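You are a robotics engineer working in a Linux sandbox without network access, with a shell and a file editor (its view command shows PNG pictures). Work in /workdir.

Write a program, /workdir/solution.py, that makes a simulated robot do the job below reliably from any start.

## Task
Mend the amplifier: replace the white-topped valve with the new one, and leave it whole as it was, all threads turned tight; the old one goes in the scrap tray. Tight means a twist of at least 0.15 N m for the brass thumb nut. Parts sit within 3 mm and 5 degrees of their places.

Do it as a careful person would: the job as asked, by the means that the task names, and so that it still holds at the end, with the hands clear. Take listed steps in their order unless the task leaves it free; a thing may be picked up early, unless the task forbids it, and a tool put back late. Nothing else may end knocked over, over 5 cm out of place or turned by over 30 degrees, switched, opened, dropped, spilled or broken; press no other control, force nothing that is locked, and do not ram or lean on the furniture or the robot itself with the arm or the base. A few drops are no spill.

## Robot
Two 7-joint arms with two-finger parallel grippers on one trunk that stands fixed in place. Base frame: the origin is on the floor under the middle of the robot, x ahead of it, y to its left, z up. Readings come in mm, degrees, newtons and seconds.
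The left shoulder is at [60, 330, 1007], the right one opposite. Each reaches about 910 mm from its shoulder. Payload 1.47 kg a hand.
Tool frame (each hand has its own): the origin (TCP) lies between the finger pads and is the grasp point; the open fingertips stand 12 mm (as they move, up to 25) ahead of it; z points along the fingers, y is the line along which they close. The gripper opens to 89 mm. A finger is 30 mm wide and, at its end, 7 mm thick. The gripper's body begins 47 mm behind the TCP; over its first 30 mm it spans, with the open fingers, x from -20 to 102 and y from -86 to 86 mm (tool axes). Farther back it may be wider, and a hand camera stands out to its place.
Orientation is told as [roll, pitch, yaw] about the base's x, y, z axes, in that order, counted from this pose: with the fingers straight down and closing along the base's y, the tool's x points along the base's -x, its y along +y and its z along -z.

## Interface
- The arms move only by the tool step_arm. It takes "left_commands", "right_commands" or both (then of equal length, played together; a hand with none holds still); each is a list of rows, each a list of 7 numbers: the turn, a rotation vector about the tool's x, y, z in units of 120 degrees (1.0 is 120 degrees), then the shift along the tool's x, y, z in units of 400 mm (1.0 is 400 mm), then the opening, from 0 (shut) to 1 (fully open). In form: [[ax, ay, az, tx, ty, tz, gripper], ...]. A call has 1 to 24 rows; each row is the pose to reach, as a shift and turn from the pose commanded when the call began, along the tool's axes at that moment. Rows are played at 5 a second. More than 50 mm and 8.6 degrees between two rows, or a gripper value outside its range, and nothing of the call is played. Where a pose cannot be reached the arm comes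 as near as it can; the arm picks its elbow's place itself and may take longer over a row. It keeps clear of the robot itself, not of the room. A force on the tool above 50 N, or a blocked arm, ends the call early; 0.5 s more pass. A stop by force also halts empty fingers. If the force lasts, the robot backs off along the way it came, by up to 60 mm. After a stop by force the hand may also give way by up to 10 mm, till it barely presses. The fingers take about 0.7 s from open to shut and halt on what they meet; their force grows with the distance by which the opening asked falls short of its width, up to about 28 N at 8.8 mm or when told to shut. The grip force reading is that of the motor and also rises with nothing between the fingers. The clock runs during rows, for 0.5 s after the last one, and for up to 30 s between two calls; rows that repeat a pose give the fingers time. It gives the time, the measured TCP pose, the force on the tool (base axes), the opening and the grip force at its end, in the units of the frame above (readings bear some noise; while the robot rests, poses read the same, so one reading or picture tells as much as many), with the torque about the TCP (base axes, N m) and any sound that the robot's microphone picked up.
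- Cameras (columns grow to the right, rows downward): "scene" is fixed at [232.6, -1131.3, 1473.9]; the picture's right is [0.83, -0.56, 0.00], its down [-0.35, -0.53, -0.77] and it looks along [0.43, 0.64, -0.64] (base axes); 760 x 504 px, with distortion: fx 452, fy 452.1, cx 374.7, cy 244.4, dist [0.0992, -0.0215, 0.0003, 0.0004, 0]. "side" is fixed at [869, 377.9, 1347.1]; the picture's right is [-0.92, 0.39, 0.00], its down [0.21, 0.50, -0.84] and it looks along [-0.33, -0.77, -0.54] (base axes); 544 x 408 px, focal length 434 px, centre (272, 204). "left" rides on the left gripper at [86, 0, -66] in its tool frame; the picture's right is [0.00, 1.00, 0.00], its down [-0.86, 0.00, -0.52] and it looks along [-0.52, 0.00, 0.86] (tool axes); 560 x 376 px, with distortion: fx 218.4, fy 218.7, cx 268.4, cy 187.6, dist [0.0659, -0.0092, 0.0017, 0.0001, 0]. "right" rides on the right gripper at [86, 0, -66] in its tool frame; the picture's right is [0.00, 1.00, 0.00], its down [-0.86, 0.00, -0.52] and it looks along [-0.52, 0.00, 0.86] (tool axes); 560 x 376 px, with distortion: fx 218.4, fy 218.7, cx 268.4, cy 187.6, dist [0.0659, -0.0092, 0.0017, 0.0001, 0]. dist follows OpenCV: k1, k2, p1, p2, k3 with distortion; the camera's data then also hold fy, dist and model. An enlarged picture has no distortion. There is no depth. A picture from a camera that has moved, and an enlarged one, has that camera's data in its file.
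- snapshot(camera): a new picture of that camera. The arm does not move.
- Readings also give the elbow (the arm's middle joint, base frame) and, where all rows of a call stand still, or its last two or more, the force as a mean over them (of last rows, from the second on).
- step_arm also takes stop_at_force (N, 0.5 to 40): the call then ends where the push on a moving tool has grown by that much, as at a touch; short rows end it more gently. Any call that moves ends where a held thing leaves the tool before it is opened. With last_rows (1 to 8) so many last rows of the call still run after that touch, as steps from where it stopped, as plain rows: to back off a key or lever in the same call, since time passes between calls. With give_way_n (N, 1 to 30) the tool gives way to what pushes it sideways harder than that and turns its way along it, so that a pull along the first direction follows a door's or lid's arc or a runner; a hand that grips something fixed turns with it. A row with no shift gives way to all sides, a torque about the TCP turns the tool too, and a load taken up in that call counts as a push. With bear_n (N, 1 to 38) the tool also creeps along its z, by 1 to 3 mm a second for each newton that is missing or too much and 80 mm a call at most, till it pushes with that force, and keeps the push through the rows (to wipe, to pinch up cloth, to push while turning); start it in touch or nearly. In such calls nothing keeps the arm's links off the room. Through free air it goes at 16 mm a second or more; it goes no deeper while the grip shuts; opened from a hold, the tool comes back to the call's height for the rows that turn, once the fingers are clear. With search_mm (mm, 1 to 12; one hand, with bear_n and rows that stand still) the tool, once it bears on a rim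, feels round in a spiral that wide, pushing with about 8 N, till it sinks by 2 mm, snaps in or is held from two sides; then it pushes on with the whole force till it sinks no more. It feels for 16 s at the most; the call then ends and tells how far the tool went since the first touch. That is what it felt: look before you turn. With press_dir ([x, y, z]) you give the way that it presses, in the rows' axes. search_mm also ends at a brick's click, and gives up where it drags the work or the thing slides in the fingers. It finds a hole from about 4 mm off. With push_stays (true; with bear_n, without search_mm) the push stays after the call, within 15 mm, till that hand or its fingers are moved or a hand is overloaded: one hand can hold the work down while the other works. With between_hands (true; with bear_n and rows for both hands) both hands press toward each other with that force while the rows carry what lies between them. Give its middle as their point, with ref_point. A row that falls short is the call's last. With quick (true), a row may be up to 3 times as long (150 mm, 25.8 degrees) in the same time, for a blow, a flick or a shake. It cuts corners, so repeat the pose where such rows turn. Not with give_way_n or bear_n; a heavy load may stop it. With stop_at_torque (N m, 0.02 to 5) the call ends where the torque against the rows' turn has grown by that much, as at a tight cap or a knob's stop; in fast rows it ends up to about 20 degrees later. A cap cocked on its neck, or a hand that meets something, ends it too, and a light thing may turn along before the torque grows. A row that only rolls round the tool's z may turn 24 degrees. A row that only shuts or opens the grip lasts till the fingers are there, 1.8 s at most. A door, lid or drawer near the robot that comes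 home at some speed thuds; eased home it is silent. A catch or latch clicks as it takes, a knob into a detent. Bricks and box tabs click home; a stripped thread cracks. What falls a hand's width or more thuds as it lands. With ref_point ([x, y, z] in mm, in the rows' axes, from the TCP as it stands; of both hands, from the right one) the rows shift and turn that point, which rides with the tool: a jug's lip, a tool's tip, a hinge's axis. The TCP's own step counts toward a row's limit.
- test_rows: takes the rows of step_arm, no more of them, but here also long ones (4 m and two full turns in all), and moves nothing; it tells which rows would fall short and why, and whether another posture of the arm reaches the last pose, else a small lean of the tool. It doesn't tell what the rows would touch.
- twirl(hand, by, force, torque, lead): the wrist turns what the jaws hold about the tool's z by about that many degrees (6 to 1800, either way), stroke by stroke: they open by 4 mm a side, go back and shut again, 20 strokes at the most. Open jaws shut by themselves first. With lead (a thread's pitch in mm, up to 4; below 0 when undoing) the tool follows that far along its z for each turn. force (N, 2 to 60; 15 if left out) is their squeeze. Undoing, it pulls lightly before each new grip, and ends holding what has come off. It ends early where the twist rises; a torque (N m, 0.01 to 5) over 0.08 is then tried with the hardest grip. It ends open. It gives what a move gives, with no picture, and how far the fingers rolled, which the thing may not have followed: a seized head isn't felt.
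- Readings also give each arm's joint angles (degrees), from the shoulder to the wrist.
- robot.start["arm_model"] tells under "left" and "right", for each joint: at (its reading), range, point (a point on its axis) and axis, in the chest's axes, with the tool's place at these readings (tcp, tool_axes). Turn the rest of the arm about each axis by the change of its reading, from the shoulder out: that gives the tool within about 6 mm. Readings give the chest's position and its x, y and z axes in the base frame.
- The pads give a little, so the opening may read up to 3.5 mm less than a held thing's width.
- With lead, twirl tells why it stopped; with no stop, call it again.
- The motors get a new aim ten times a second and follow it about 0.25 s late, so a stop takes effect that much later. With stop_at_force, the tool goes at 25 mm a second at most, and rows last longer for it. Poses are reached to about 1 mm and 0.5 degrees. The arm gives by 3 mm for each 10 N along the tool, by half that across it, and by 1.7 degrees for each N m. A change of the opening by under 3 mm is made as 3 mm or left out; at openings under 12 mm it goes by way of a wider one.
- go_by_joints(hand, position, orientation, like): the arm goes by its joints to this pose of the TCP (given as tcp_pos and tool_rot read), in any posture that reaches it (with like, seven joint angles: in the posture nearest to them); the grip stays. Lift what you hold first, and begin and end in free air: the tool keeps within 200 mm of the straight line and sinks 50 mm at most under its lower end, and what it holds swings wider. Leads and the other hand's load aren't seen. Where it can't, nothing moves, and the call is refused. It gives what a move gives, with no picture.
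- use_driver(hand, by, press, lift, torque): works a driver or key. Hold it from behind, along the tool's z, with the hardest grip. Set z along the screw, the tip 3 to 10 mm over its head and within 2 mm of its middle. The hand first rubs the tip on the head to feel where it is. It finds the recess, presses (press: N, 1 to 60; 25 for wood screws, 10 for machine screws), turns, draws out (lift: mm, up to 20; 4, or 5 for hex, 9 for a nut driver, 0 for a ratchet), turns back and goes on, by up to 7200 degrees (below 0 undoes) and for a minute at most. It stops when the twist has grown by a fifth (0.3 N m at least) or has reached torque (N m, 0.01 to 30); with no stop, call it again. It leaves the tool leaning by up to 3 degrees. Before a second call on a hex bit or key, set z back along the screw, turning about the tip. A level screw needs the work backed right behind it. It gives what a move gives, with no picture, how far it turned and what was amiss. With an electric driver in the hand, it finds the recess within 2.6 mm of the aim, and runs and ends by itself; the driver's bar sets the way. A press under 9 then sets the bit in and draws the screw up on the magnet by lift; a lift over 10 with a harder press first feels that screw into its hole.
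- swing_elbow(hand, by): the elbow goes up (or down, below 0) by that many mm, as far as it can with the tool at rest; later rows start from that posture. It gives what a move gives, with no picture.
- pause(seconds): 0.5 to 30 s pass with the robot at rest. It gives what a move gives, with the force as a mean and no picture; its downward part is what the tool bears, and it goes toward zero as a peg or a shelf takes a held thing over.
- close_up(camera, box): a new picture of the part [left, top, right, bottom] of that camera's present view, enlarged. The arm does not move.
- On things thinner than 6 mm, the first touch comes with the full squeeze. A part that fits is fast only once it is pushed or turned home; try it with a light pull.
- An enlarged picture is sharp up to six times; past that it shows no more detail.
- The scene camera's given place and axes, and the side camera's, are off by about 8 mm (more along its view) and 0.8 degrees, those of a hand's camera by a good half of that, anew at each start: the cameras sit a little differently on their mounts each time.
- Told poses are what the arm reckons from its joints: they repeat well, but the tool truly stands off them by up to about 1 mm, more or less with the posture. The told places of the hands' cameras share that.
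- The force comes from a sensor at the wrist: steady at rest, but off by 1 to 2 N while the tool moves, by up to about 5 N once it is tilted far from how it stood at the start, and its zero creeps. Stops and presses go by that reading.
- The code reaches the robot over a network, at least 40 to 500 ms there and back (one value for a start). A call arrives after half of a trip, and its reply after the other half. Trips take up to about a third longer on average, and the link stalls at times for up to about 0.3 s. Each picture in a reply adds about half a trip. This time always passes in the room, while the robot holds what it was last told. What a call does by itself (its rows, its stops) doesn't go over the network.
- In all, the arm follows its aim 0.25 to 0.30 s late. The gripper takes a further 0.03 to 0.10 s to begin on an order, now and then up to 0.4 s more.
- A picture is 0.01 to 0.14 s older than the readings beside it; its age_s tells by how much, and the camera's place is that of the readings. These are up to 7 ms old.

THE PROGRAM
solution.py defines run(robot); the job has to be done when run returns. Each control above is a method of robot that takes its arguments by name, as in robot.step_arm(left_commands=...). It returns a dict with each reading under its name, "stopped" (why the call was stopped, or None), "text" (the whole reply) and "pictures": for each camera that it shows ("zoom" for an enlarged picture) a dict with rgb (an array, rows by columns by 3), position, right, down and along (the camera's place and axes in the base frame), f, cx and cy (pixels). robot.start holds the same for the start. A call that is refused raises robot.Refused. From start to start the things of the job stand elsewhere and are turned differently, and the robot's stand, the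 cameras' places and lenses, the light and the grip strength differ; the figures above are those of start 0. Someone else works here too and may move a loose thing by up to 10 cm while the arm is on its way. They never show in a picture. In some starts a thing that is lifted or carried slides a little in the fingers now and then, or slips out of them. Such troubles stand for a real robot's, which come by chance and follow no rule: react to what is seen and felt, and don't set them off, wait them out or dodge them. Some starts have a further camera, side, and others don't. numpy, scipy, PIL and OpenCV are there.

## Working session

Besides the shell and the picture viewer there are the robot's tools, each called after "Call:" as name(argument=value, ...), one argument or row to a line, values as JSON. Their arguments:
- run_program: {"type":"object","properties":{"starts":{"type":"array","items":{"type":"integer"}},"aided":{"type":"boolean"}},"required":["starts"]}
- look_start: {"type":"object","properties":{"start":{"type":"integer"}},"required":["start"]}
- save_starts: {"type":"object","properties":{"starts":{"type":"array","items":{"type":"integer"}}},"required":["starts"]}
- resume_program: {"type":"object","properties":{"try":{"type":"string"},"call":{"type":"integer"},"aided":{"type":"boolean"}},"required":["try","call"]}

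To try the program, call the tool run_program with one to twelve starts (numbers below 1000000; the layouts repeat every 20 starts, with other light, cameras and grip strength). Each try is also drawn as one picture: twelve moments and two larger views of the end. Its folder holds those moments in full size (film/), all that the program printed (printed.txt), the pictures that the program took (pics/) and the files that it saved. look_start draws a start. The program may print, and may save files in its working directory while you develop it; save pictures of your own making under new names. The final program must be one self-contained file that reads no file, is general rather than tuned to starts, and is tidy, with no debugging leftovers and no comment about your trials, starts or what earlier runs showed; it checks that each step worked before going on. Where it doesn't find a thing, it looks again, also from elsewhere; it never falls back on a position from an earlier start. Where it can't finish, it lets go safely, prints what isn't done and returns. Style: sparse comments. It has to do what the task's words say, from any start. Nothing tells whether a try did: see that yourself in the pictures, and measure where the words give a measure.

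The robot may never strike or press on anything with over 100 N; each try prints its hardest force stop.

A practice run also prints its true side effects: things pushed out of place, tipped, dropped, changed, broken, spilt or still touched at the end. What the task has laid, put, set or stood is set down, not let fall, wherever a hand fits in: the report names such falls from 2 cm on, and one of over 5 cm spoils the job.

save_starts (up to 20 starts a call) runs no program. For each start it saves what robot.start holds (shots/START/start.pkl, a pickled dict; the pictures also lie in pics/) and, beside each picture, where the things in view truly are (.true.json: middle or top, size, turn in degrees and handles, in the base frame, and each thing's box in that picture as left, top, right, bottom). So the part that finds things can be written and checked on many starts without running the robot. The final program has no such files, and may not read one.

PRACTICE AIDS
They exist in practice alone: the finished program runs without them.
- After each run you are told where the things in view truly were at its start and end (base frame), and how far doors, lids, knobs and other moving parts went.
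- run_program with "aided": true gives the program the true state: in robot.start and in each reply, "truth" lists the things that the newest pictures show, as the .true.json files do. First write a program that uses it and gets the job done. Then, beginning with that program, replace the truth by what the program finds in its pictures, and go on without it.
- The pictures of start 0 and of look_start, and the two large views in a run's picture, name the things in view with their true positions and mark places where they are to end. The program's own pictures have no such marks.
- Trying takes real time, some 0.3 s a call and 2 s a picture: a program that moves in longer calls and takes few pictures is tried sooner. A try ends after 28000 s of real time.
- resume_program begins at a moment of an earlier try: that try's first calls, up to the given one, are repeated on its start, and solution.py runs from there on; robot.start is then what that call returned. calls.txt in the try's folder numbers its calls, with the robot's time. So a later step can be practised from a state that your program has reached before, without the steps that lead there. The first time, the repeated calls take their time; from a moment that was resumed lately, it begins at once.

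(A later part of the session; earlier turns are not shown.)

```bash
cd /workdir; cat src/10_geometry.py src/20_arm.py src/30_view.py
```

```text
"""Replace the white-topped valve of a valve amplifier. Lengths are in mm, angles in degrees."""
import functools
import itertools

import cv2
import numpy as np
from scipy.spatial.transform import Rotation

X, Y, Z = np.eye(3)
BENCH = 740.0
JAWS = 88.8


class Setback(Exception):
    """A step did not work."""


# ---------------------------------------------------------------- poses (4 x 4, often stacked)

def unit(v):
    return v / np.maximum(np.linalg.norm(v, axis=-1, keepdims=True), 1e-9)


def shift(v):
    v = np.asarray(v, float)
    T = np.tile(np.eye(4), v.shape[:-1] + (1, 1))
    T[..., :3, 3] = v
    return T


def turn(rotvec):
    v = np.asarray(rotvec, float)
    T = np.tile(np.eye(4), v.shape[:-1] + (1, 1))
    T[..., :3, :3] = Rotation.from_rotvec(v.reshape(-1, 3), degrees=True).as_matrix().reshape(v.shape + (3,))
    return T


def about(axis, angle):
    return turn(np.multiply.outer(np.asarray(angle, float), axis))


def up(height):
    return shift(np.multiply.outer(np.asarray(height, float), Z))


def flat(x, y, z, yaw=0.0):
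    return shift(np.stack(np.broadcast_arrays(x, y, z), -1)) @ about(Z, yaw)


def inv(T):
    return np.linalg.inv(T)


def pos(T):
    return T[..., :3, 3]


def apply(T, points):
    return np.asarray(points, float) @ np.swapaxes(T[..., :3, :3], -1, -2) + pos(T)[..., None, :]


def rotvec(T):
    return Rotation.from_matrix(T[:3, :3]).as_rotvec(degrees=True)


def azimuth(v):
    return np.degrees(np.arctan2(v[..., 1], v[..., 0]))


def yaw_of(T):
    return azimuth(T[..., :3, 0])


def slant(T):
    return np.degrees(np.arccos(np.clip(T[..., 2, 2], -1, 1)))


def wrap(angle):
    return (angle + 180) % 360 - 180


def gap(A, B):
    return np.linalg.norm(pos(A) - pos(B), axis=-1)


def turned(T, rotvec_, centre):
    """T turned about a point, in the base's axes."""
    return shift(centre) @ turn(rotvec_) @ shift(-np.asarray(centre)) @ T


def swing(A, B):
    return np.linalg.norm(rotvec(inv(A) @ B))


def between(A, B, shares):
    shares = np.asarray(shares, float)[:, None]
    return shift(shares * (pos(B) - pos(A))) @ A @ turn(shares * rotvec(inv(A) @ B))


def back(T, distance):
    """A tool pose drawn back along the fingers."""
    return T @ up(-np.asarray(distance, float))


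def ring(radius, height, angles):
    a = np.radians(angles)
    return np.stack(np.broadcast_arrays(radius * np.cos(a), radius * np.sin(a), height), -1)


def grid(*axes):
    return [a.ravel() for a in np.meshgrid(*axes, indexing="ij")]


def lattice(xs, ys, zs):
    return np.stack(grid(xs, ys, zs), -1).astype(float)


DOWN = about(Y, 180)


# ---------------------------------------------------------------- the arms

def tip_reach(opening):
    return np.sqrt(55 ** 2 - (opening / 2 - 9) ** 2) - 29.8


def hand_balls(opening):
    """Balls (x, y, z, radius) that cover fingers, gripper and camera, in the tool frame."""
    tip = tip_reach(opening)
    balls = [(0, 0, -125, 60), (0, 0, -180, 58), (86, 0, -74, 27), (62, 0, -115, 25)]
    for side in (-1, 1):
        balls += [(0, side * 24, -84, 32), (0, side * (opening / 4 + 31), tip / 2 - 76, 19)]
        for back, out, r in ((3.5, 3.5, 3.5), (13, 4.5, 4.5), (23, 6, 6), (33, 8, 8), (45, 14, 11), (59, 23, 13)):
            balls += [(x * (17 - r), side * (opening / 2 + out), tip - back, r) for x in (-1, 0, 1)]
    return np.array(balls)


def placed(T, balls):
    centres = apply(T, balls[:, :3])
    return np.concatenate([centres, np.broadcast_to(balls[:, 3:], centres.shape[:-1] + (1,))], -1)


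def clearance(balls, prisms):
    """Least distance from balls to prisms: (x, y, yaw, half length, half width, corner radius, top)."""
    least = np.full(balls.shape[:-1], 1000.0)
    for x, y, yaw, hx, hy, r, top in prisms:
        c, s = np.cos(np.radians(yaw)), np.sin(np.radians(yaw))
        dx, dy = balls[..., 0] - x, balls[..., 1] - y
        side = np.hypot(np.maximum(abs(c * dx + s * dy) - hx, 0), np.maximum(abs(c * dy - s * dx) - hy, 0)) - r
        least = np.minimum(least, np.hypot(np.maximum(side, 0), np.maximum(balls[..., 2] - top, 0)))
    return (least - balls[..., 3]).min(-1)


def headroom(balls):
    return (balls[..., 2] - balls[..., 3]).min(-1) - BENCH


class Chain:
    """Kinematics of one arm; solved with the elbow in the arm's upright plane."""

    def __init__(self, model, chest):
        self.limits = np.array(model["range"], float)
        self.points = np.array(model["point"]) + chest
        self.axes = unit(np.array(model["axis"]))
        self.tool = shift(np.array(model["tcp"]) + chest)
        self.tool[:3, :3] = Rotation.from_matrix(np.array(model["tool_axes"]).T).as_matrix()
        links = self.links(-np.array(model["at"]))
        self.points = np.array([apply(T, [p])[0] for T, p in zip(links, self.points)])
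        self.axes = np.round([T[:3, :3] @ a for T, a in zip(links, self.axes)])
        self.tool = links[-1] @ self.tool
        self.shoulder = self.points[0]

    def links(self, q):
        T, out = np.eye(4), []
        for i in range(7):
            T = T @ shift(self.points[i]) @ about(self.axes[i], q[..., i]) @ shift(-self.points[i])
            out.append(T)
        return out

    def place(self, q):
        """The tool's pose, and balls that cover forearm and wrist."""
        links = self.links(q)
        elbow, wrist, knuckle = (apply(links[i], self.points[i:i + 1]) for i in (3, 5, 6))
        centres = np.concatenate([elbow + k * (wrist - elbow) for k in (0, .3, .6, 1)] + [knuckle], -2)
        radii = np.broadcast_to(np.array([[85], [70], [75], [80], [62.]]), centres.shape[:-1] + (1,))
        return links[-1] @ self.tool, np.concatenate([centres, radii], -1)

    def solve(self, T):
        """Joint angles for stacked poses, and a cost of each posture (infinite if out of reach)."""
        upper, fore = self.points[3] - self.shoulder, self.points[5] - self.points[3]
        offset = pos(self.tool) - self.points[5]
        a, b = np.linalg.norm(upper), np.linalg.norm(fore)
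        z, p = T[..., :3, 2], pos(T) - self.shoulder
        hinge = unit(np.cross(z, np.cross(np.cross(Z, p - offset[2] * z), z)))
        for _ in range(14):
            wrist = p - offset[2] * z - offset[0] * np.cross(hinge, z)
            out, far = unit(wrist * [1, 1, 0]), np.linalg.norm(wrist, axis=-1)
            bend = np.arccos(np.clip((far ** 2 - a * a - b * b) / (2 * a * b), -1, 1))
            lift = np.arccos(wrist[..., 2] / far) - np.arctan2(b * np.sin(bend), a + b * np.cos(bend))
            pitch = (lift + bend - np.arctan2(fore[0], fore[2]))[..., None]
            forearm, normal = out * np.sin(pitch) + Z * np.cos(pitch), np.cross(Z, out)
            step = np.cross(z, forearm)
            miss = np.sum(hinge * forearm, -1)
            step = unit(step * np.sign(np.sum(step * hinge, -1, keepdims=True)))
            used, hinge = hinge, unit(hinge + .6 * step * np.minimum(1, 30 * abs(miss))[..., None])

        def angle(u, v, axis):
            return np.arctan2(np.sum(np.cross(u, v) * axis, -1), np.sum(u * v, -1))

        q2 = lift - np.arctan2(upper[0], upper[2])
        q = np.degrees(np.stack([np.arctan2(out[..., 1], out[..., 0]), q2, 0 * q2, pitch[..., 0] - q2,
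                                 angle(normal, used, forearm), angle(forearm, z, used),
                                 angle(used, -T[..., :3, 1], z)], -1)) * self.axes.sum(-1)
        room = np.minimum(q - self.limits[:, 0], self.limits[:, 1] - q).min(-1)
        fine = (far < a + b - 5) & (far > 230) & (abs(miss) < .01) & (room > 22) & (q[..., 1] > -65)
        cost = (np.maximum(far - (a + b - 45), 0) / 25) ** 2 + (q[..., 6] / 150) ** 4 + (q[..., 4] / 90) ** 2
        return q, np.where(fine, cost + np.exp(-(q[..., 5] / 15) ** 2), np.inf)

# ---------------------------------------------------------------- pictures

CAMERA = shift([86.2, 0, -65.8]) @ about(Y, -31.15) @ about(Z, 90)


def ramp(value, low, high):
    return np.clip((value - low) / (high - low), 0, 1)


def sample(image, uv):
    flat_uv = uv.reshape(-1, 2).astype(np.float32)
    padded = np.resize(flat_uv, (-(-len(flat_uv) // 1024), 1024, 2))
    values = cv2.remap(image, padded, None, cv2.INTER_LINEAR, borderMode=cv2.BORDER_REPLICATE)
    return values.reshape(-1, *image.shape[2:])[:len(flat_uv)].reshape(uv.shape[:-1] + image.shape[2:])


class View:
    """A picture with its camera; a hand's camera is corrected by what is known of its mount."""

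    def __init__(self, picture, hand=None):
        self.rgb = picture["rgb"]
        self.size = np.array(self.rgb.shape[1::-1])
        self.focal = np.array([picture["f"], picture.get("fy", picture["f"])])
        self.centre = np.array([picture["cx"], picture["cy"]])
        self.dist = picture.get("dist", np.zeros(5))
        self.told = shift(picture["position"])
        self.told[:3, :3] = Rotation.from_matrix(
            np.array([picture["right"], picture["down"], picture["along"]]).T).as_matrix()
        self.hand, self.blurred = hand, {}
        self.clear = np.zeros(self.rgb.shape[:2], np.uint8)
        self.clear[2:-2, 2:-2] = 1
        if hand:
            hand.offsets.append(pos(hand.pose) - pos(self.told @ inv(CAMERA)))
            self.bias = np.mean(hand.offsets, 0)
            self.hide_fingers(hand.opening)

    @property
    def tool(self):
        return shift(self.bias) @ self.told @ inv(CAMERA)

    @property
    def pose(self):
        return self.tool @ self.hand.camera if self.hand else self.told

    def pixels(self, points):
        T = self.pose
        p = (points - pos(T)) @ T[:3, :3]
        x, y = np.moveaxis(p[..., :2] / np.maximum(p[..., 2:], 1e-3), -1, 0)
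        k1, k2, p1, p2, k3 = self.dist
        r = np.minimum(x * x + y * y, 3)
        return self.centre + self.focal * np.stack(
            [x * k + 2 * p1 * x * y + p2 * (r + 2 * x * x), y * k + p1 * (r + 2 * y * y) + 2 * p2 * x * y], -1)

    def hide_fingers(self, opening):
        tip, spare = tip_reach(opening), 1 if self.hand.calibrated else 4
        parts = [[(x, y, z) for x in (-40, 25) for y in (-70, 70) for z in (-47, -60)]]
        for side in (-1, 1):
            parts.append([(x * (16 + spare), side * (opening / 2 + out), tip - depth) for x in (-1, 1) for depth, out in
                          ((-spare, -spare), (-spare, 6 + spare), (45, -spare), (45, 14 + spare))])
            parts.append([(x * 15, side * y, z) for x in (-1, 1) for y, z in
                          ((opening / 2 + 2, tip - 45), (opening / 2 + 28, tip - 48), (15, -60), (65, -60))])
        for part in parts:
            uv = np.clip(self.pixels(apply(self.tool, part)), -9999, 9999)
            cv2.fillConvexPoly(self.clear, cv2.convexHull(uv.astype(np.int32)), 0)

    def sees(self, uv):
        return sample(self.clear, np.clip(uv, -9, 9999)) > 0

    def smooth(self, width):
        width = round(width, 1)
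        if width not in self.blurred:
            self.blurred = {width: cv2.GaussianBlur(self.rgb.astype(np.float32), (0, 0), width)}
        return self.blurred[width]

    def colours(self):
        """Maps of how much each pixel is of a kind, judged against the grey-blue of the bench."""
        small = self.smooth(3)[::6, ::6].reshape(-1, 3) + 4
        small = small[small.mean(1) >= np.percentile(small.mean(1), 45)]
        blueness = small[:, 2] / small[:, 0]
        bench = np.median(small[blueness >= np.percentile(blueness, 80)], 0)
        log = np.log((self.smooth(.8) + 10) / (bench + 6))
        red, yellow, light = log[..., 0] - log[..., 1], log[..., 1] - log[..., 2], log.mean(-1)
        return {
            "red": ramp(red, .2, .45) * ramp(red - yellow, 0, .2),
            "brass": ramp(yellow, .35, .65) * ramp(yellow - red, 0, .2),
            "wood": ramp(yellow, .12, .22) * ramp(yellow, .8, .6) * ramp(red, .45, .3) * ramp(light, -.45, -.15),
            "blue": ramp(yellow, -.1, -.3),
            "dark": ramp(light, -.35, -.75),
            "paper": ramp(light, .1, .3) * ramp(abs(yellow), .22, .15),
            "bench": ramp(abs(red + yellow), .17, .09) * ramp(light, -.55, -.3) * ramp(light, .4, .25),
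        }


def overhead(views, kind, x, y, z, grow=0):
    """The share of the views in which each place of a level grid is of this kind."""
    points = np.stack(np.broadcast_arrays(x, y, z), -1)
    total, count = 0, .01
    for view in views:
        uv = view.pixels(points)
        seen = view.sees(uv)
        values = sample(view.colours[kind], np.clip(uv, -9, 9999)) * seen
        total = total + cv2.dilate(values, np.ones((2 * grow + 1,) * 2)) * seen
        count = count + seen
    return (total / np.maximum(count, min(len(views), 1.5))).astype(np.float32)


def seek(views, patches, yaws, area=(50, 1150, -1100, 900), step=5, avoid=()):
    """The level pose at which patches of (kind, places, weight, slack) fit best, and the score of that."""
    x, y = np.meshgrid(np.arange(area[0], area[1], step), np.arange(area[2], area[3], step), indexing="ij")
    scores, layers = np.zeros((len(yaws),) + x.shape, np.float32), {}
    pad = int(max(np.linalg.norm(places[:, :2], axis=1).max() for _, places, _, _ in patches) / step) + 2
    for kind, places, weight, slack in patches:
        for place, cells in zip(places, np.swapaxes(apply(about(Z, yaws), places), 0, 1)):
            key = kind, place[2], slack
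            if key not in layers:
                layers[key] = np.pad(overhead(views, kind, x, y, BENCH + place[2], int(slack / step + .5)), pad)
            for score, (i, j) in zip(scores, np.round(cells[:, :2] / step).astype(int) + pad):
                score += weight / len(places) * layers[key][i:i + x.shape[0], j:j + x.shape[1]]
    scores[:, clearance(np.stack([x, y, 0 * x, 0 * x], -1)[..., None, :], avoid) <= 0] = -9
    k, i, j = np.unravel_index(scores.argmax(), scores.shape)
    return flat(x[i, j], y[i, j], BENCH, yaws[k]), scores.max() / sum(max(p[2], 0) for p in patches)
```

```bash
cd /workdir; cat src/32_edges.py src/40_things.py src/50_hand.py
```

```text
# ---------------------------------------------------------------- fitting outlines to pictures
# An outline has a row per point: place (3), direction (3), and +1 or -1 if its inside is lighter or darker.

def arc(x, y, z, radius, light=0, angles=np.arange(0, 360, 15)):
    return np.c_[ring(radius, z, angles) + [x, y, 0], ring(1, 0, np.add(angles, 90)), np.full(len(angles), light)]


def stroke(a, b, light=0, spacing=5):
    a, b = np.array(a, float), np.array(b, float)
    count = int(np.linalg.norm(b - a) / spacing) + 2
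    points = np.linspace(a, b, count + 2)[1:-1]
    return np.c_[points, np.tile(unit(b - a), (count, 1)), np.full(count, light)]


def flanks(eye, radius, z0, z1, light=0, spacing=2):
    """The two edges of an upright cylinder, seen from eye."""
    half = np.degrees(np.arccos(min(radius / max(np.hypot(*eye[:2]), 1e-6), 1)))
    low, high = (ring(radius, z, azimuth(eye) + np.array([half, -half])) for z in (z0, z1))
    return np.vstack([stroke(low[0], high[0], light, spacing), stroke(high[1], low[1], light, spacing)])


def rim(eye, z, radius, side=0, light=0):
    """The near (side 0) or far (side 180) half of a cylinder's rim."""
    return arc(0, 0, z, radius, light, azimuth(eye) + side + np.arange(-72, 73, 8.))


def dome(eye, z, radius):
    ray = eye - z * Z
    across = unit(np.cross(ray, X + .01 * Y))
    axes = np.array([across, np.cross(unit(ray), across), unit(ray)])
    sine = radius / np.linalg.norm(ray)
    rows = arc(0, 0, radius * sine, radius * np.sqrt(1 - sine ** 2), 0, np.arange(0, 360, 8.))
    rows = np.c_[rows[:, :3] @ axes + z * Z, rows[:, 3:6] @ axes, rows[:, 6]]
    return rows[rows[:, 2] > z - 3]


def frame(x0, x1, y0, y1, z, light=0, spacing=5):
    corners = [(x0, y0, z), (x1, y0, z), (x1, y1, z), (x0, y1, z)]
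    return np.vstack([stroke(a, b, light, spacing) for a, b in zip(corners, corners[1:] + corners[:1])])


class Trace:
    """An outline as one picture should show it."""

    def __init__(self, view, outline, T):
        rows = outline(apply(inv(T), [pos(view.pose)])[0])
        uv = view.pixels(apply(T, rows[:, :3]))
        rows = rows[view.sees(uv)]
        self.view, self.points, self.light = view, rows[:, :3], rows[:, 6]
        along = unit(view.pixels(apply(T, rows[:, :3] + .1 * rows[:, 3:6])) - self.pixels(T))
        self.normal = along[:, ::-1] * [1, -1]
        self.scale = view.focal[0] / ((apply(T, self.points) - pos(view.pose)) @ view.pose[:3, 2])

    def pixels(self, T):
        return self.view.pixels(apply(T, self.points))

    def strength(self, uv, image, width):
        slope = sample(image, uv + width * self.normal) - sample(image, uv - width * self.normal)
        return np.where(self.light, np.maximum(self.light * slope.mean(-1), 0), np.sqrt((slope ** 2).mean(-1)))

    def score(self, T, blur):
        """How well stacked poses lie on edges that are about blur mm wide."""
        width = max(blur * np.median(self.scale) / 2, .8)
        return np.tanh(self.strength(self.pixels(T), self.view.smooth(width), width) / 14).mean(-1)

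    def match(self, T, reach):
        """Finds the edge across each point, within reach mm."""
        uv, steps = self.pixels(T), np.linspace(-1, 1, 33)[:, None]
        width = max(.15 * np.median(self.scale), .9)
        offsets = steps * np.maximum(reach * self.scale, 2)
        s = self.strength(uv + offsets[..., None] * self.normal, self.view.smooth(width), width)
        peak = (s[1:-1] >= s[:-2]) & (s[1:-1] > s[2:])
        k, i = (np.sqrt(s[1:-1]) * peak * (1 - .6 * steps[1:-1] ** 2)).argmax(0) + 1, np.arange(len(uv))
        a, b, c = s[k - 1, i], s[k, i], s[k + 1, i]
        found = offsets[k, i] + (offsets[1] - offsets[0]) * (c - a) / np.maximum(4 * b - 2 * a - 2 * c, 1e-6)
        self.weight = peak[k - 1, i] * np.clip((b - 3) / 8, 0, 1)
        self.found = uv + np.where(self.weight > 0, found, 0)[:, None] * self.normal

    def misses(self, T):
        return np.sum((self.pixels(T) - self.found) * self.normal, -1) / self.scale

    def support(self, T, tolerance=.6):
        return np.sum(self.weight * (abs(self.misses(T)) < tolerance)) / max(len(self.points), 1)


def solve_pose(traces, place, p, spread, noise):
    """Robust fit of the numbers that place() turns into a pose; spread is how far each is likely to be off 0."""
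    def misses(p):
        T = place(p)
        return np.concatenate([t.misses(T) for t in traces])

    trust = np.concatenate([t.weight for t in traces])
    for _ in range(4):
        r = misses(p)
        J = np.array([misses(p + d) - r for d in np.eye(len(p)) * .01]).T * 100
        step = np.zeros(len(p))
        for _ in range(5):
            w = trust / (1 + ((r + J @ step) / noise) ** 2) ** 2 / (4 * noise) ** 2
            step = -np.linalg.solve(J.T * w @ J + np.diag(spread ** -2.), J.T * w @ r + p / spread ** 2)
        p = p + step
    return p


def scan(view, outline, T, reach, turns=(0,), heights=(0,)):
    """The best few of a grid of level shifts and turns of a pose."""
    step = max(reach / 9, .8)
    offsets, found = lattice(*[np.arange(-reach, reach + .1, step)] * 2, heights), []
    for angle in turns:
        base = turned(T, angle * Z, pos(T))
        trace, poses = Trace(view, outline, base), shift(offsets) @ base
        if len(trace.points) > 5:
            scores = trace.score(poses, step)
            found.append((scores.max(), poses[scores.argmax()]))
    return [pose for _, pose in sorted(found, key=lambda f: -f[0])[:3]]


def refine(view, outline, T, spread, axes=np.eye(4), reaches=(2.5, 1.2, .8)):
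    """Fits shifts and turns along the axes where spread is not 0; gives the pose and the share of edges met."""
    spread = np.array(spread, float)
    free = spread > 0

    def place(p):
        change = np.zeros(6)
        change[free] = p
        move, spin = change.reshape(2, 3) @ axes[:3, :3].T
        return shift(move) @ turned(T, spin, pos(T))

    p = np.zeros(free.sum())
    for reach in reaches:
        trace = Trace(view, outline, place(p))
        if len(trace.points) < 6:
            return T, 0
        trace.match(place(p), reach)
        p = solve_pose([trace], place, p, spread[free], reach / 2.5)
    return place(p), trace.support(place(p))


def locate(view, outline, T, reach, turns, spread, heights=(0,)):
    fits = [refine(view, outline, guess, spread, reaches=(max(reach / 5, 2), 2, 1.2, .8))
            for guess in scan(view, outline, T, reach, turns, heights)]
    return max(fits, key=lambda fit: fit[1], default=(T, 0))


# ---------------------------------------------------------------- the things
# Patches are (kind, places, weight, slack), placed from a thing's middle and from the bench.

class Thing:
    def __init__(self, name):
        self.name, self.pose, self.hand = name, None, None

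    def box(self, x, y, half_x, half_y, radius, top):
        x, y, top = apply(self.pose, [[x, y, top]])[0]
        return x, y, yaw_of(self.pose), half_x, half_y, radius, top


class Amplifier(Thing):
    """Its x points to the front panel, its y along the row of valves."""
    turns = np.arange(0, 360, 4.)
    corners = lattice([-70, 85], [-140, 140], [60, 150])
    patches = [("brass", lattice([40], [-82, 82], [160]), 1.5, 8),
               ("blue", lattice([-50], [-18, 24], [82]), 1, 8),
               ("dark", lattice([40], [-60, -36, -12, 12], [145]), .5, 0),
               ("dark", lattice([-48], [-115, -80, 80, 110], [95]), .7, 0),
               ("red", lattice([85], [-120, -60, 0, 50], [30]), .7, 5),
               ("red", lattice([-48, 40], [-110, 0, 110], [30]), -.5, 0),
               ("wood", lattice([-48, 40], [-110, 0, 110], [30]), -1, 0)]

    def outline(self, eye):
        return np.vstack([arc(-49.8, y, 102.4, 12.2, 1) for y in (-18, 24)]
                         + [arc(40, y, 96.5, r, light) for y in (-127.8, 127.8) for r, light in ((4.55, -1), (10.2, 1))]
                         + [arc(40, y, 163, 11.6, 1) for y in (-82, 82)]
                         + [stroke((x, -60, 150.2), (x, 60, 150.2), 0, 10) for x in (20.5, 59.5)])

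    def prisms(self):
        return [self.box(*box) for box in (
            (0, 0, 86, 151, 0, 53), (95, 88, 10, 34, 0, 43), (-49, -95, 38, 44, 0, 118), (-45, 94, 33, 38, 0, 112),
            (-50, 3, 0, 21, 15, 105), (40, -128, 0, 0, 11, 98), (40, 128, 0, 0, 11, 98),
            (40, -82, 0, 0, 5.5, 161), (40, 82, 0, 0, 5.5, 161))]


class Leaflet(Thing):
    turns = np.arange(0, 360, 4.)
    patches = [("paper", np.vstack([lattice([90 - .7 * z], ys, [z]) for z in (10, 120, 250)]), weight, slack)
               for ys, weight, slack in (([-200, -100, 0, 100, 200], 1, 5), ([-235, 235], -.7, 0))]
    patches += [("paper", lattice([120], [-180, -90, 0, 90, 180], [0]), -.5, 0)]

    def prisms(self):
        return [self.box(-5 - .35 * z, 0, 105 - .35 * z, 220, 15, z + 45) for z in range(0, 265, 45)]


class Tray(Thing):
    turns = np.arange(0, 180, 6.)
    patches = [("red", lattice([-45, 0, 45], [-58, -20, 20, 58], [20]), 1, 0),
               ("red", np.vstack([lattice([-68, 68], [-50, 0, 50], [20]), lattice([-35, 35], [-83, 83], [20])]), -.5, 0)]

    def prisms(self):
        return ([self.box(x, 0, 0, 68, 3, 31) for x in (-53.5, 53.5)]
                + [self.box(0, y, 53, 0, 3, 31) for y in (-68.5, 68.5)] + [self.box(0, 0, 55, 70, 0, 4)])


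class Holder(Thing):
    turns = np.arange(0, 90, 10.)
    patches = [("wood", np.vstack([ring(25, 12, np.arange(0, 360, 90)), ring(38, 12, np.arange(45, 360, 90))]), 1, 0),
               ("wood", ring(62, 12, np.arange(0, 360, 30)), -1.5, 0),
               ("bench", ring(62, 12, np.arange(0, 360, 30)), .5, 0)]

    def prisms(self):
        return [self.box(0, 0, 35, 35, 0, 10), self.box(0, 0, 0, 0, 25, 24)]


class Valve(Thing):
    turns = np.arange(0, 360, 15.)
    patches = [("bench", lattice([-26, -13, 0, 13, 26, 39], [-6, 6], [16]), -1, 0),
               ("dark", lattice([-26, 39], [-6, 6], [16]), 1, 3),
               ("bench", np.vstack([lattice([-30, 0, 30], [-38, 38], [16]), lattice([-70, 70], [0], [16])]), 1, 0)]


# ---------------------------------------------------------------- moving a hand

NOTHING = np.zeros((0, 4))


class Hand:
    def __init__(self, robot, name, obstacles):
        self.robot, self.name, self.obstacles = robot, name, obstacles
        self.chain = Chain(robot.start["arm_model"][name], np.array(robot.start["chest position"]))
        self.camera, self.calibrated, self.offsets = CAMERA, False, []
        self.load = NOTHING
        self.read(robot.start)
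        self.aim, self.jaws = self.pose, JAWS

    def read(self, reply):
        def reading(key):
            return np.array(reply[f"{self.name}_{key}"], float)

        self.pose = shift(reading("tcp_pos"))
        self.pose[:3, :3] = Rotation.from_euler("xyz", reading("tool_rot"), degrees=True).as_matrix() @ DOWN[:3, :3]
        self.force, self.torque = reading("contact_force"), reading("wrist_torque")
        self.opening, self.joints = float(reading("opening")), reading("joint angles")
        self.stopped, self.text = reply.get("stopped") or "", reply.get("text") or ""

    def play(self, poses, jaws=None, **options):
        """Runs through absolute poses; tells whether the rows ran to their end."""
        jaws = np.broadcast_to(self.jaws if jaws is None else jaws, len(poses))
        for first in range(0, len(poses), 24):
            rows, last = [], np.zeros(3)
            for T, width in zip(poses[first:first + 24], jaws[first:]):
                step = inv(self.aim) @ T
                v = rotvec(step)
                last = min(v, v - 360 * unit(v), key=lambda w: np.linalg.norm(w - last))
                rows.append([float(x) for x in (*last / 120, *pos(step) / 400, width / JAWS)])
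            self.read(self.robot.step_arm(**{f"{self.name}_commands": rows}, **options))
            self.jaws = width
            self.aim = self.pose if self.stopped or "bear_n" in options else T
            if self.stopped:
                return False
        return True

    def line(self, goal, step=45, jaws=None, **options):
        count = int(max(gap(self.aim, goal) / step, swing(self.aim, goal) / 8)) + 1
        return self.play(between(self.aim, goal, np.arange(1, count + 1) / count), jaws, **options)

    def glide(self, goal, step=45, **options):
        """A straight move that begins in free air."""
        self.aim = self.pose
        return self.line(goal, step, **options)

    def settle(self, goal):
        for _ in range(3):
            if gap(self.pose, goal) < .4 and swing(self.pose, goal) < .3:
                break
            self.glide(goal)

    def set_jaws(self, width):
        self.play([self.aim] * 2, width)

    def rest(self):
        self.play([self.aim] * 2)

    def snapshot(self):
        reply = self.robot.snapshot(camera=self.name)
        return View(reply["pictures"][self.name], self)

    def close_up(self, points):
        """An enlarged picture of these points."""
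        lens = View(self.robot.start["pictures"][self.name])
        lens.told = self.pose @ self.camera
        uv = lens.pixels(points)
        half = max(np.ptp(uv[:, 0]) / 2, np.ptp(uv[:, 1]) * .75, 47) * np.array([1, 2 / 3])
        half = np.minimum(half, lens.size / 2)
        middle = np.clip((uv.min(0) + uv.max(0)) / 2, half, lens.size - half)
        reply = self.robot.close_up(camera=self.name, box=[int(round(x)) for x in (*middle - half, *middle + half)])
        return View(reply["pictures"]["zoom"], self)

    def room(self, T, q, opening, prisms, load=NOTHING):
        """Clearance of hand, arm and load from things, and from the bench."""
        balls = np.concatenate([placed(T, np.vstack([hand_balls(opening), load])), self.chain.place(q)[1]], -2)
        return clearance(balls, prisms), headroom(balls)

    def rate(self, T, opening, prisms, load=NOTHING):
        """What stacked poses cost; infinite where they are out of reach or touch something."""
        q, cost = self.chain.solve(T)
        fine = np.isfinite(cost)
        if fine.any():
            room, height = self.room(T[fine], q[fine], opening, prisms, load)
            cost[fine] += np.where((room > .5) & (height > 0), 4 * np.exp(-room / 8), np.inf)
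        return cost

    def facing(self, point, distance, lean, roll):
        """Poses that point at a place, leaning away from the shoulder; at roll 0 the camera is outermost."""
        outward = flat(*point, azimuth(point - self.chain.shoulder))
        return back(outward @ about(Y, -lean) @ about(Z, roll + 180) @ DOWN, distance)

    def park(self):
        self.travel(self.facing(self.chain.shoulder + [290, 0, 140], 0, 0, 0))

    def line_is_free(self, A, B, prisms, margin):
        T = between(A, B, np.linspace(0, 1, 9))
        q, cost = self.chain.solve(T)
        if not np.isfinite(cost[1:]).all() or abs(np.diff(q[1:], axis=0)).max() > 25:
            return False
        room = np.minimum(*self.room(T, q, self.opening, prisms, self.load))
        return room[1:].min() >= min(margin, room[0] - .5, room[-1] - .5)

    def stages(self, T, prisms):
        """Poses in free air that a straight move joins to T, with their joint angles and costs."""
        found = []
        for height in (0, 35, 70, 110, 160, 220):
            offsets = np.vstack([[0, 0, height], ring(70, height, np.arange(0, 360, 45)),
                                 unit((self.chain.shoulder - pos(T)) * [1, 1, 0]) * 150 + height * Z])
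            S = shift(offsets) @ T
            q, cost = self.chain.solve(S)
            room = np.minimum(*self.room(S, q, self.opening, prisms, self.load))
            cost = np.where(room > 22, cost * 5 + np.hypot(*offsets[:, :2].T) + height, np.inf)
            best = (i for i in np.argsort(cost) if cost[i] < np.inf and self.line_is_free(T, S[i], prisms, 6))
            found += [(S[i], q[i], cost[i]) for i in itertools.islice(best, 3)]
        return found

    def travel(self, goal):
        """Goes to a pose in free air, clear of all that is known."""
        prisms = self.obstacles(self)
        near = gap(self.pose, goal) < 170 and swing(self.pose, goal) < 50 and abs(self.joints[2]) < 20
        if not (near and self.line_is_free(self.pose, goal, prisms, 10)):
            self.detour(goal, prisms)
        if gap(self.pose, goal) > 1.5 or swing(self.pose, goal) > 1:
            self.glide(goal)
        if self.stopped or gap(self.pose, goal) > 4:
            raise Setback(f"the {self.name} hand did not get where it was sent")

    def detour(self, goal, prisms):
        starts = self.stages(self.pose, prisms) or [(self.pose, self.joints, 0)]
        pairs = sorted(itertools.product(starts, self.stages(goal, prisms)), key=lambda p: p[0][2] + p[1][2])
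        for (A, qa, _), (B, qb, _) in pairs:
            path = np.linspace(self.joints if gap(A, self.pose) < 1 else qa, qb, 25)
            if np.min(self.room(self.chain.place(path)[0], path, self.opening, prisms, self.load)) > 18:
                if gap(A, self.pose) < 1 or self.glide(A):
                    self.by_joints(B, qb)
                if self.stopped:
                    raise Setback(f"the {self.name} hand was stopped on its way")
                return
        raise Setback(f"there is no free way for the {self.name} hand")

    def by_joints(self, goal, q, splits=2):
        angles = Rotation.from_matrix((goal @ DOWN)[:3, :3]).as_euler("xyz", degrees=True)
        try:
            self.read(self.robot.go_by_joints(hand=self.name, position=pos(goal).tolist(),
                                              orientation=angles.tolist(), like=q.tolist()))
        except self.robot.Refused:
            if not splits:
                raise
            halfway = (self.joints + q) / 2
            self.by_joints(self.chain.place(halfway)[0], halfway, splits - 1)
            if not self.stopped:
                self.by_joints(goal, q, splits - 1)
        self.aim = self.pose
```

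```bash
cd /workdir; cat dev/rec.py dev/logs.py dev/x_collect.py dev/t_geo3.py dev/t_seek.py
```

```text
import pickle, sys, traceback
np.set_printoptions(precision=2, suppress=True, linewidth=170)


class Rec:
    """dev only: logs calls"""
    def __init__(s, robot):
        s.r, s.start, s.Refused = robot, robot.start, robot.Refused
        s.f = open('log.pkl', 'wb'); s.t = open('trace.txt', 'w'); s.n = 0; s.truth = robot.start.get('truth'); s.tag = ''
        s.dump('start', {}, robot.start)
    def dump(s, name, k, o):
        o = dict(o)
        o['pictures'] = {c: dict(p, rgb=cv2.imencode('.png', p['rgb'])[1]) for c, p in o.get('pictures', {}).items()}
        who = sys._getframe(2); st = []
        while who and len(st) < 8:
            st.append(who.f_code.co_name); who = who.f_back
        pickle.dump((s.n, name, k, o, st, s.tag), s.f); s.f.flush()
        h = k.get('hand') or k.get('camera') or ('left' if 'left_commands' in k else 'right')
        if h + '_tcp_pos' in o:
            g = lambda x: str(o[h + '_' + x]).replace(', ', ' ')
            ex = [l for l in o.get('text', '').split('\n') if l and not l.startswith(('left_', 'right_', 'chest', 'clock', 'truth', 'right joints', 'left joints', 'stops so far'))]
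            print(s.n, '%.0f' % o['clock'], name[:5], h[0], '<'.join(x for x in st if x not in ('play', 'line', 'f', 'run', '<module>'))[:60], g('tcp_pos'), g('tool_rot'), 'F', g('contact_force'), 'T', g('wrist_torque'), 'o', g('opening'),
                  {a: b for a, b in k.items() if a not in ('left_commands', 'right_commands', 'hand', 'position', 'orientation', 'like', 'camera', 'box')} or '', ' | '.join(ex)[:200] if name not in ('snapshot', 'close_up') else '', file=s.t, flush=True)
    def note(s, *a): print('#', *a, file=s.t, flush=True)
    def __getattr__(s, name):
        def f(**k):
            s.n += 1
            try: o = getattr(s.r, name)(**k)
            except s.Refused as e:
                s.note('REFUSED', name, str(e)[:300]); raise
            if o.get('truth'): s.truth = o['truth']
            s.dump(name, k, o); return o
        return f
import pickle,glob,cv2,numpy as np
def load(run,pics=True):
    d=sorted(glob.glob(f'/workdir/runs/{run}'))[0]; out=[]
    with open(d+'/log.pkl','rb') as f:
        while True:
            try: r=pickle.load(f)
            except Exception: break
            if pics:
                for p in r[3]['pictures'].values(): p['rgb']=cv2.imdecode(p['rgb'],1)
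            out.append(r)
    return out
class Fake:
    def __init__(s,L): s.camera=L.CAMERA; s.pose=None; s.opening=88.8; s.offsets=[]; s.calibrated=False
def views(run,L):
    """list of (n,view,cam,kind,stack,tag,truth)"""
    H={h:Fake(L) for h in('left','right')}; out=[]; truth=None
    for n,name,k,o,st,tag in load(run):
        for h in H:
            if h+'_tcp_pos' in o:
                T=L.shift(o[h+'_tcp_pos']); T[:3,:3]=L.Rotation.from_euler('xyz',o[h+'_tool_rot'],degrees=True).as_matrix()@L.DOWN[:3,:3]; H[h].pose=T; H[h].opening=o[h+'_opening']; H[h].name=h
        truth=o.get('truth') or truth
        for c,p in o['pictures'].items():
            cam=k.get('camera',c); v=L.View(p,H.get(cam)); v.n,v.cam,v.kind,v.stack,v.tag,v.truth=n,cam,c,st,tag,truth
            out.append(v)
    return out
def true(v,name): return [t for t in v.truth if t['name']==name]
def sheet(ims,cols,name='a'):
    h=max(i.shape[0] for i in ims); w=max(i.shape[1] for i in ims); out=np.zeros((h*-(-len(ims)//cols),w*cols,3),np.uint8)
    for i,im in enumerate(ims):
        if im.ndim==2: im=np.dstack([im]*3)
        out[i//cols*h:i//cols*h+im.shape[0],i%cols*w:i%cols*w+im.shape[1]]=np.clip(im,0,255)
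    cv2.imwrite(f'/workdir/dev/{name}.png',out[...,::-1])
def draw(v,L,outline,T,k=2,crop=None):
    t=L.Trace(v,outline,T); t.match(T,.8); im=cv2.resize(v.rgb,None,fx=k,fy=k,interpolation=cv2.INTER_CUBIC); uv=(t.pixels(T)+.5)*k-.5
    for p,w,m in zip(uv,t.weight,t.misses(T)): cv2.circle(im,tuple(np.round(p*8).astype(int)),9,(0,255,0) if w>.3 and abs(m)<.6 else (255,0,255),-1,cv2.LINE_AA,3)
    if crop:
        c=np.clip((uv.min(0)+uv.max(0))/2,np.array(crop)/2,np.array(im.shape[1::-1])-np.array(crop)/2).astype(int); im=im[max(c[1]-crop[1]//2,0):c[1]+crop[1]//2,max(c[0]-crop[0]//2,0):c[0]+crop[0]//2]
    return im

def start_views(s,L):
    import json
    d=pickle.load(open(f'/workdir/shots/{s}/start.pkl','rb')); out=[]; T={}
    for f in glob.glob(f'/workdir/shots/{s}/pics/*.true.json'):
        for t in json.load(open(f))['things']: T[(t['name'],tuple(t.get('centre',t.get('top'))))]=t
    for c,p in d['pictures'].items():
        h=None
        if c in('left','right'):
            h=Fake(L); h.pose=L.shift(d[c+'_tcp_pos']); h.pose[:3,:3]=L.Rotation.from_euler('xyz',d[c+'_tool_rot'],degrees=True).as_matrix()@L.DOWN[:3,:3]
        v=L.View(p,h); v.cam=c; v.truth=list(T.values()); out.append(v)
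    return out

def calibrate(hand, amp, views):
    traces = []
    for roll in (-120, -40, 40, 120):
        point = apply(amp.pose, [[15, 0, 120]])[0]
        lean = np.arange(0, 55, 5.)
        T = hand.facing(point, 140, lean, roll) @ shift([20, 0, 0])
        hand.travel(T[(hand.rate(T, JAWS, hand.obstacles(hand)) + lean / 15).argmin()])
        view = hand.snapshot(); views.append(view)
        if not traces:
            x, y, _ = pos(amp.pose)
            amp.pose = seek([view], amp.patches, yaw_of(amp.pose) + np.arange(-12, 13, 2), (x - 200, x + 200, y - 200, y + 200), 3)[0]
            T = scan(view, amp.outline, amp.pose, 14, (-4, -2, 0, 2, 4), (-6, 0, 6))
        else:
            T = scan(view, amp.outline, amp.pose, 16, (-1, 1))
        amp.pose, q = refine([view], amp.outline, T, (5, 5, 8, 0, 0, 2))
        traces.append(Trace(view, amp.outline, amp.pose)); traces[-1].match(amp.pose, 1)
    base = flat(*pos(amp.pose)[:2], BENCH, yaw_of(amp.pose))
    def place(p):
        hand.camera = CAMERA @ shift(p[:3]) @ turn(p[3:6])
        return base @ flat(p[6], p[7], 0, p[8])
    p = np.zeros(9)
    for noise in (8, 4, 2, 1, .4): p = solve_pose(traces, place, p, np.array([3, 3, 6, .4, .4, .4, 20, 20, 5]), noise)
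    amp.pose = place(p); hand.calibrated = True
    hand.robot.note('cal', p, [round(t.support(amp.pose), 2) for t in traces], pos(amp.pose), yaw_of(amp.pose) + 90)


def run(robot):
    robot = Rec(robot)
    amp, leaflet, tray, holder = Amplifier('amp'), Leaflet('leaflet'), Tray('tray'), Holder('holder')
    def obstacles(h):
        other = hands[h.name == 'left']
        return [p for t in (amp, leaflet, tray, holder) for p in t.prisms()] + [(*pos(other.pose)[:2], 0, 0, 0, 115, 2000), amp.box(40, 0, 20, 98, 0, 150)]
    hands = [Hand(robot, n, obstacles) for n in ('left', 'right')]
    views = [View(p, {h.name: h for h in hands}.get(c)) for c, p in robot.start['pictures'].items()]
    for t in (amp, leaflet, tray, holder): t.pose = seek(views, t.patches, t.turns)[0]
    left, h = hands
    left.park()
    robot.tag = 'cal'
    calibrate(h, amp, views)
    new = [t for t in robot.start['truth'] if t['name'] == 'valve' and t['centre'][2] < 800][0]
    for tag, P, R in (('valve', np.array(new['centre']), 70), ('holder', pos(holder.pose) + 20 * Z, 60), ('tray', pos(tray.pose) + 20 * Z, 110)):
        robot.tag = tag
        for roll, want in ((0, 0), (100, 35)):
            lean = np.arange(0, 70, 5.)
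            T = h.facing(P, 50 + R / 2, lean, roll)
            c = h.rate(T, JAWS, obstacles(h)) + abs(lean - want) / 10
            if np.isfinite(c.min()):
                try: h.travel(T[c.argmin()])
                except Setback as e: robot.note(e); continue
                h.snapshot(); h.close_up(P + ring(R, 0, np.arange(0, 360, 30)))
    robot.tag = 'nut'
    P = apply(amp.pose, [[40, 82, 150]])[0]
    T = h.facing(P, 26.5, 0, -100)
    if not np.isfinite(h.rate(back(T, [0, 40]), 34, obstacles(h)[-2:-1])).all(): return
    h.travel(back(T, 40)); h.set_jaws(34)
    v = h.close_up(P + 10 * Z + ring(22, 0, np.arange(0, 360, 30)))
    N, q = refine([v], lambda e: arc(0, 0, 13, 11.6, 0, np.arange(0, 360, 6)), shift(P), (3, 3, 0, 0, 0, 0))
    robot.note('nut', pos(N) - P, q); P = pos(N)
    h.glide(h.facing(P, 32, 0, -100)); h.line(h.facing(P, 18, 0, -100), stop_at_force=4)
    robot.note('touch', pos(h.pose) - P)
    h.glide(T); h.settle(T); h.set_jaws(0)
    for a in range(-90, 60, 10):
        h.line(h.facing(P, 26.5, 0, a))
    for a in range(40, -160, -6):
        h.line(h.facing(P, 26.5, 0, a))
        if abs(h.torque[2]) > (.9 if new['centre'][1] < -600 else .3): break
    h.rest(); h.set_jaws(34); h.set_jaws(0)
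    for k in range(1, 8): h.line(h.facing(P, 26.5, 0, a + 3 * k))
    h.set_jaws(34); h.glide(back(h.pose, 30))
import sys,time; sys.path.insert(0,'dev')
from logs import *; import lib as L; from lib import *
from scipy.optimize import least_squares
np.set_printoptions(precision=2,suppress=True,linewidth=170)
amp=Amplifier('a')
def calib(V):
    t=true(V[0],'valve power amplifier')[0]; A=flat(*t['centre'][:2],BENCH,t['yaw']-90); tr=[]; hand=V[0].hand
    for v in V:
        T,q=locate(v,amp.outline,A,12,(-1,0,1),(5,5,8,0,0,2),(-6,0,6)); tr.append(Trace(v,amp.outline,T)); tr[-1].match(T,1)
    def place(p):
        hand.camera=CAMERA@shift(p[:3])@turn(p[3:6]); return A@flat(p[6],p[7],0,p[8])
    p=np.zeros(9)
    for nz in(8,4,2,1,.4): p=solve_pose(tr,place,p,np.array([3,3,6,.4,.4,.4,20,20,5]),nz)
    return place(p)
def fitgeo(model,G,items,spread,reaches=(3,2,1.5,1,1)):
    G=np.array(G,float)
    for reach in reaches:
        o=lambda e:model(G,e); tr=[]
        for it in items:
            if spread: it[1],q=refine(it[0],o,it[1],spread,reaches=(reach,))
            v,T=it; eye=apply(inv(T),[pos(v.pose)])[0]; t=Trace(v,o,T); t.keep=v.sees(v.pixels(apply(T,o(eye)[:,:3]))); t.match(T,reach); tr.append((t,T,eye))
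        def res(g):
            r=[]
            for t,T,eye in tr:
                M=model(g,eye)
                if len(M)!=len(t.keep): M=model(G,eye)
                t.points=M[t.keep,:3]; r.append(t.weight*t.misses(T))
            return np.concatenate(r+[(g-G)*.2])
        G=least_squares(res,G,loss='cauchy',f_scale=.3*reach,max_nfev=8).x
    print(G,np.array([t.support(T) for t,T,e in tr])); return G
if __name__=='__main__':
  A=[];H=[];N=[];NU=[]
  for s in (0,1,2,5,9,10,15):
    V=views(f'011_start{s}',L); C=[v for v in V if v.tag=='cal']; T=calib(C); A+=[[v,T] for v in C]
    for v in V:
        if v.kind!='zoom': continue
        if v.tag=='holder' and true(v,'valve holder'):
            t=true(v,'valve holder')[0]; H.append([v,flat(*t['centre'][:2],BENCH,t['yaw'])])
        if v.tag=='valve' and s not in(2,10):
            t=[t for t in true(v,'valve') if t['centre'][2]<800][0]; N.append([v,t])
        if v.tag=='nut' and s!=5: NU.append([v,T@shift([40,82,150])])
  def fr(x0,x1,y0,y1,z): 
    c=[(x0,y0,z),(x1,y0,z),(x1,y1,z),(x0,y1,z)]
    return np.vstack([np.c_[np.linspace(a,b,8)[1:-1],np.tile(unit(np.subtract(b,a)),(6,1)),np.zeros(6)] for a,b in zip(c,c[1:]+c[:1])])
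  m=lambda g,e:np.vstack([fr(*g[:5]),fr(*g[5:10])])
  G=fitgeo(m,[-69,-30,-138,-52,116,-63,-26,57,130,110],A,None,(4,3,2,1.5,1)); ims=[draw(A[5][0],L,lambda e:m(G,e),A[5][1],1)]
  m=lambda g,e:np.vstack([arc(0,0,24,g[0],-1),rim(e,24,g[1],0),rim(e,24,g[1],180),fr(-g[2],g[2],-g[2],g[2],g[3])])
  G=fitgeo(m,[12,25,35,8],H,(3,3,0,0,0,2)); ims+=[draw(v,L,lambda e:m(G,e),T,1) for v,T in H[1:5:2]]
  m=lambda g,e:np.vstack([arc(0,0,13,g[0],-1),rim(e,13,g[1],0),rim(e,13,g[1],180),rim(e,g[2],g[1],0)])
  G=fitgeo(m,[3,11.6,5],NU,(3,3,0,0,0,0),(1.5,1,1,.6)); ims+=[draw(v,L,lambda e:m(G,e),T,1) for v,T in NU[:4]]
  def fl(e,r,a,b):
    h=np.degrees(np.arccos(r/np.hypot(*e[:2]))); return np.vstack([np.c_[ring(r,np.linspace(a,b,10),azimuth(e)+s*h),np.tile(Z,(10,1)),np.zeros(10)] for s in(-1,1)])
  m=lambda g,e:np.vstack([fl(e,g[0],-34,-16),fl(e,g[1],0,32),rim(e,g[2],g[0],0),rim(e,g[3],g[0],0),dome(e,34.6,g[4])]+[rim(e,g[2],g[0],180)]*int(e[2]<-36))
  G=[16,14.4,-36,-15,14.4]
  for it in N:
    v,t=it; best=max((locate(v,lambda e:m(G,e),flat(*t['centre'],t['yaw']+k)@about(Y,91.3),4,(0,),(3,3,0,0,0,2))+(k,) for k in(0,90,180,270)),key=lambda f:f[1]); it[1]=best[0]; print(best[1:],pos(best[0])-t['centre'])
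  G=fitgeo(m,G,N,(3,3,0,0,0,2),(2,1.5,1,1,1)); ims+=[draw(v,L,lambda e:m(G,e),T,1) for v,T in N[:5]]
  sheet(ims,3)
import sys,json,time; sys.path.insert(0,'dev')
from logs import *; import lib as L; from lib import *
np.set_printoptions(precision=0,suppress=True,linewidth=170)
lay=pickle.load(open('dev/layouts.pkl','rb'))
ims=[]
for s in range(20):
    V=start_views(s,L)
    if len(sys.argv)>1: V=[v for v in V if v.cam!='side']
    t0=time.time()
    t=true(V[0],'valve power amplifier')[0]
    A,sa=seek(V,AMP_PATCHES,np.arange(90,271,4.))
    box=[(*pos(A)[:2],yaw_of(A),85,150,10,900)]
    Tr,st=seek(V,TRAY_PATCHES,np.arange(0,180,10.),avoid=box)
    H,sh=seek(V,HOLDER_PATCHES,np.arange(0,90,15.),avoid=box)
    N,sn=seek(V,VALVE_PATCHES,np.arange(0,360,15.),avoid=box)
    Lf,sl=seek(V,LEAFLET_PATCHES,np.arange(100,261,4.),step=8,avoid=box)
    tt=true(V[0],'amplifier leaflet')
    e=lambda T,p:'%4.0f'%np.linalg.norm(pos(T)[:2]-p[:2]) if p is not None else '   ?'
    print('%2d amp'%s,e(A,np.array(t['centre'])),'%3.0f %.2f'%(wrap(yaw_of(A)-t['yaw']+90),sa),'| tray',e(Tr,lay[s]['tray']),'%.2f'%st,'| holder',e(H,lay[s]['holder']),'%.2f'%sh,'| valve',e(N,lay[s]['new']),'%.2f'%sn,'| leaf',pos(Lf)[:2],'%.0f %.2f'%(yaw_of(Lf),sl),tt and (tt[0]['centre'][:2],tt[0]['yaw']),'%.1fs'%(time.time()-t0))
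    if s in(0,5):
        for v in V[:3]:
            ims.append(cv2.resize(np.dstack([v.colours['wood']*255,v.colours['bench']*160+v.colours['paper']*255,v.colours['paper']*255+(1-v.clear)*150.]),(560,376)))
            for p in v.pixels(apply(Lf@up(-740),LEAFLET_PATCHES[0][1]))*560/v.size[0]: cv2.circle(ims[-1],tuple(p.astype(int).tolist()),3,(255,0,0),-1)
sheet(ims,3)
```

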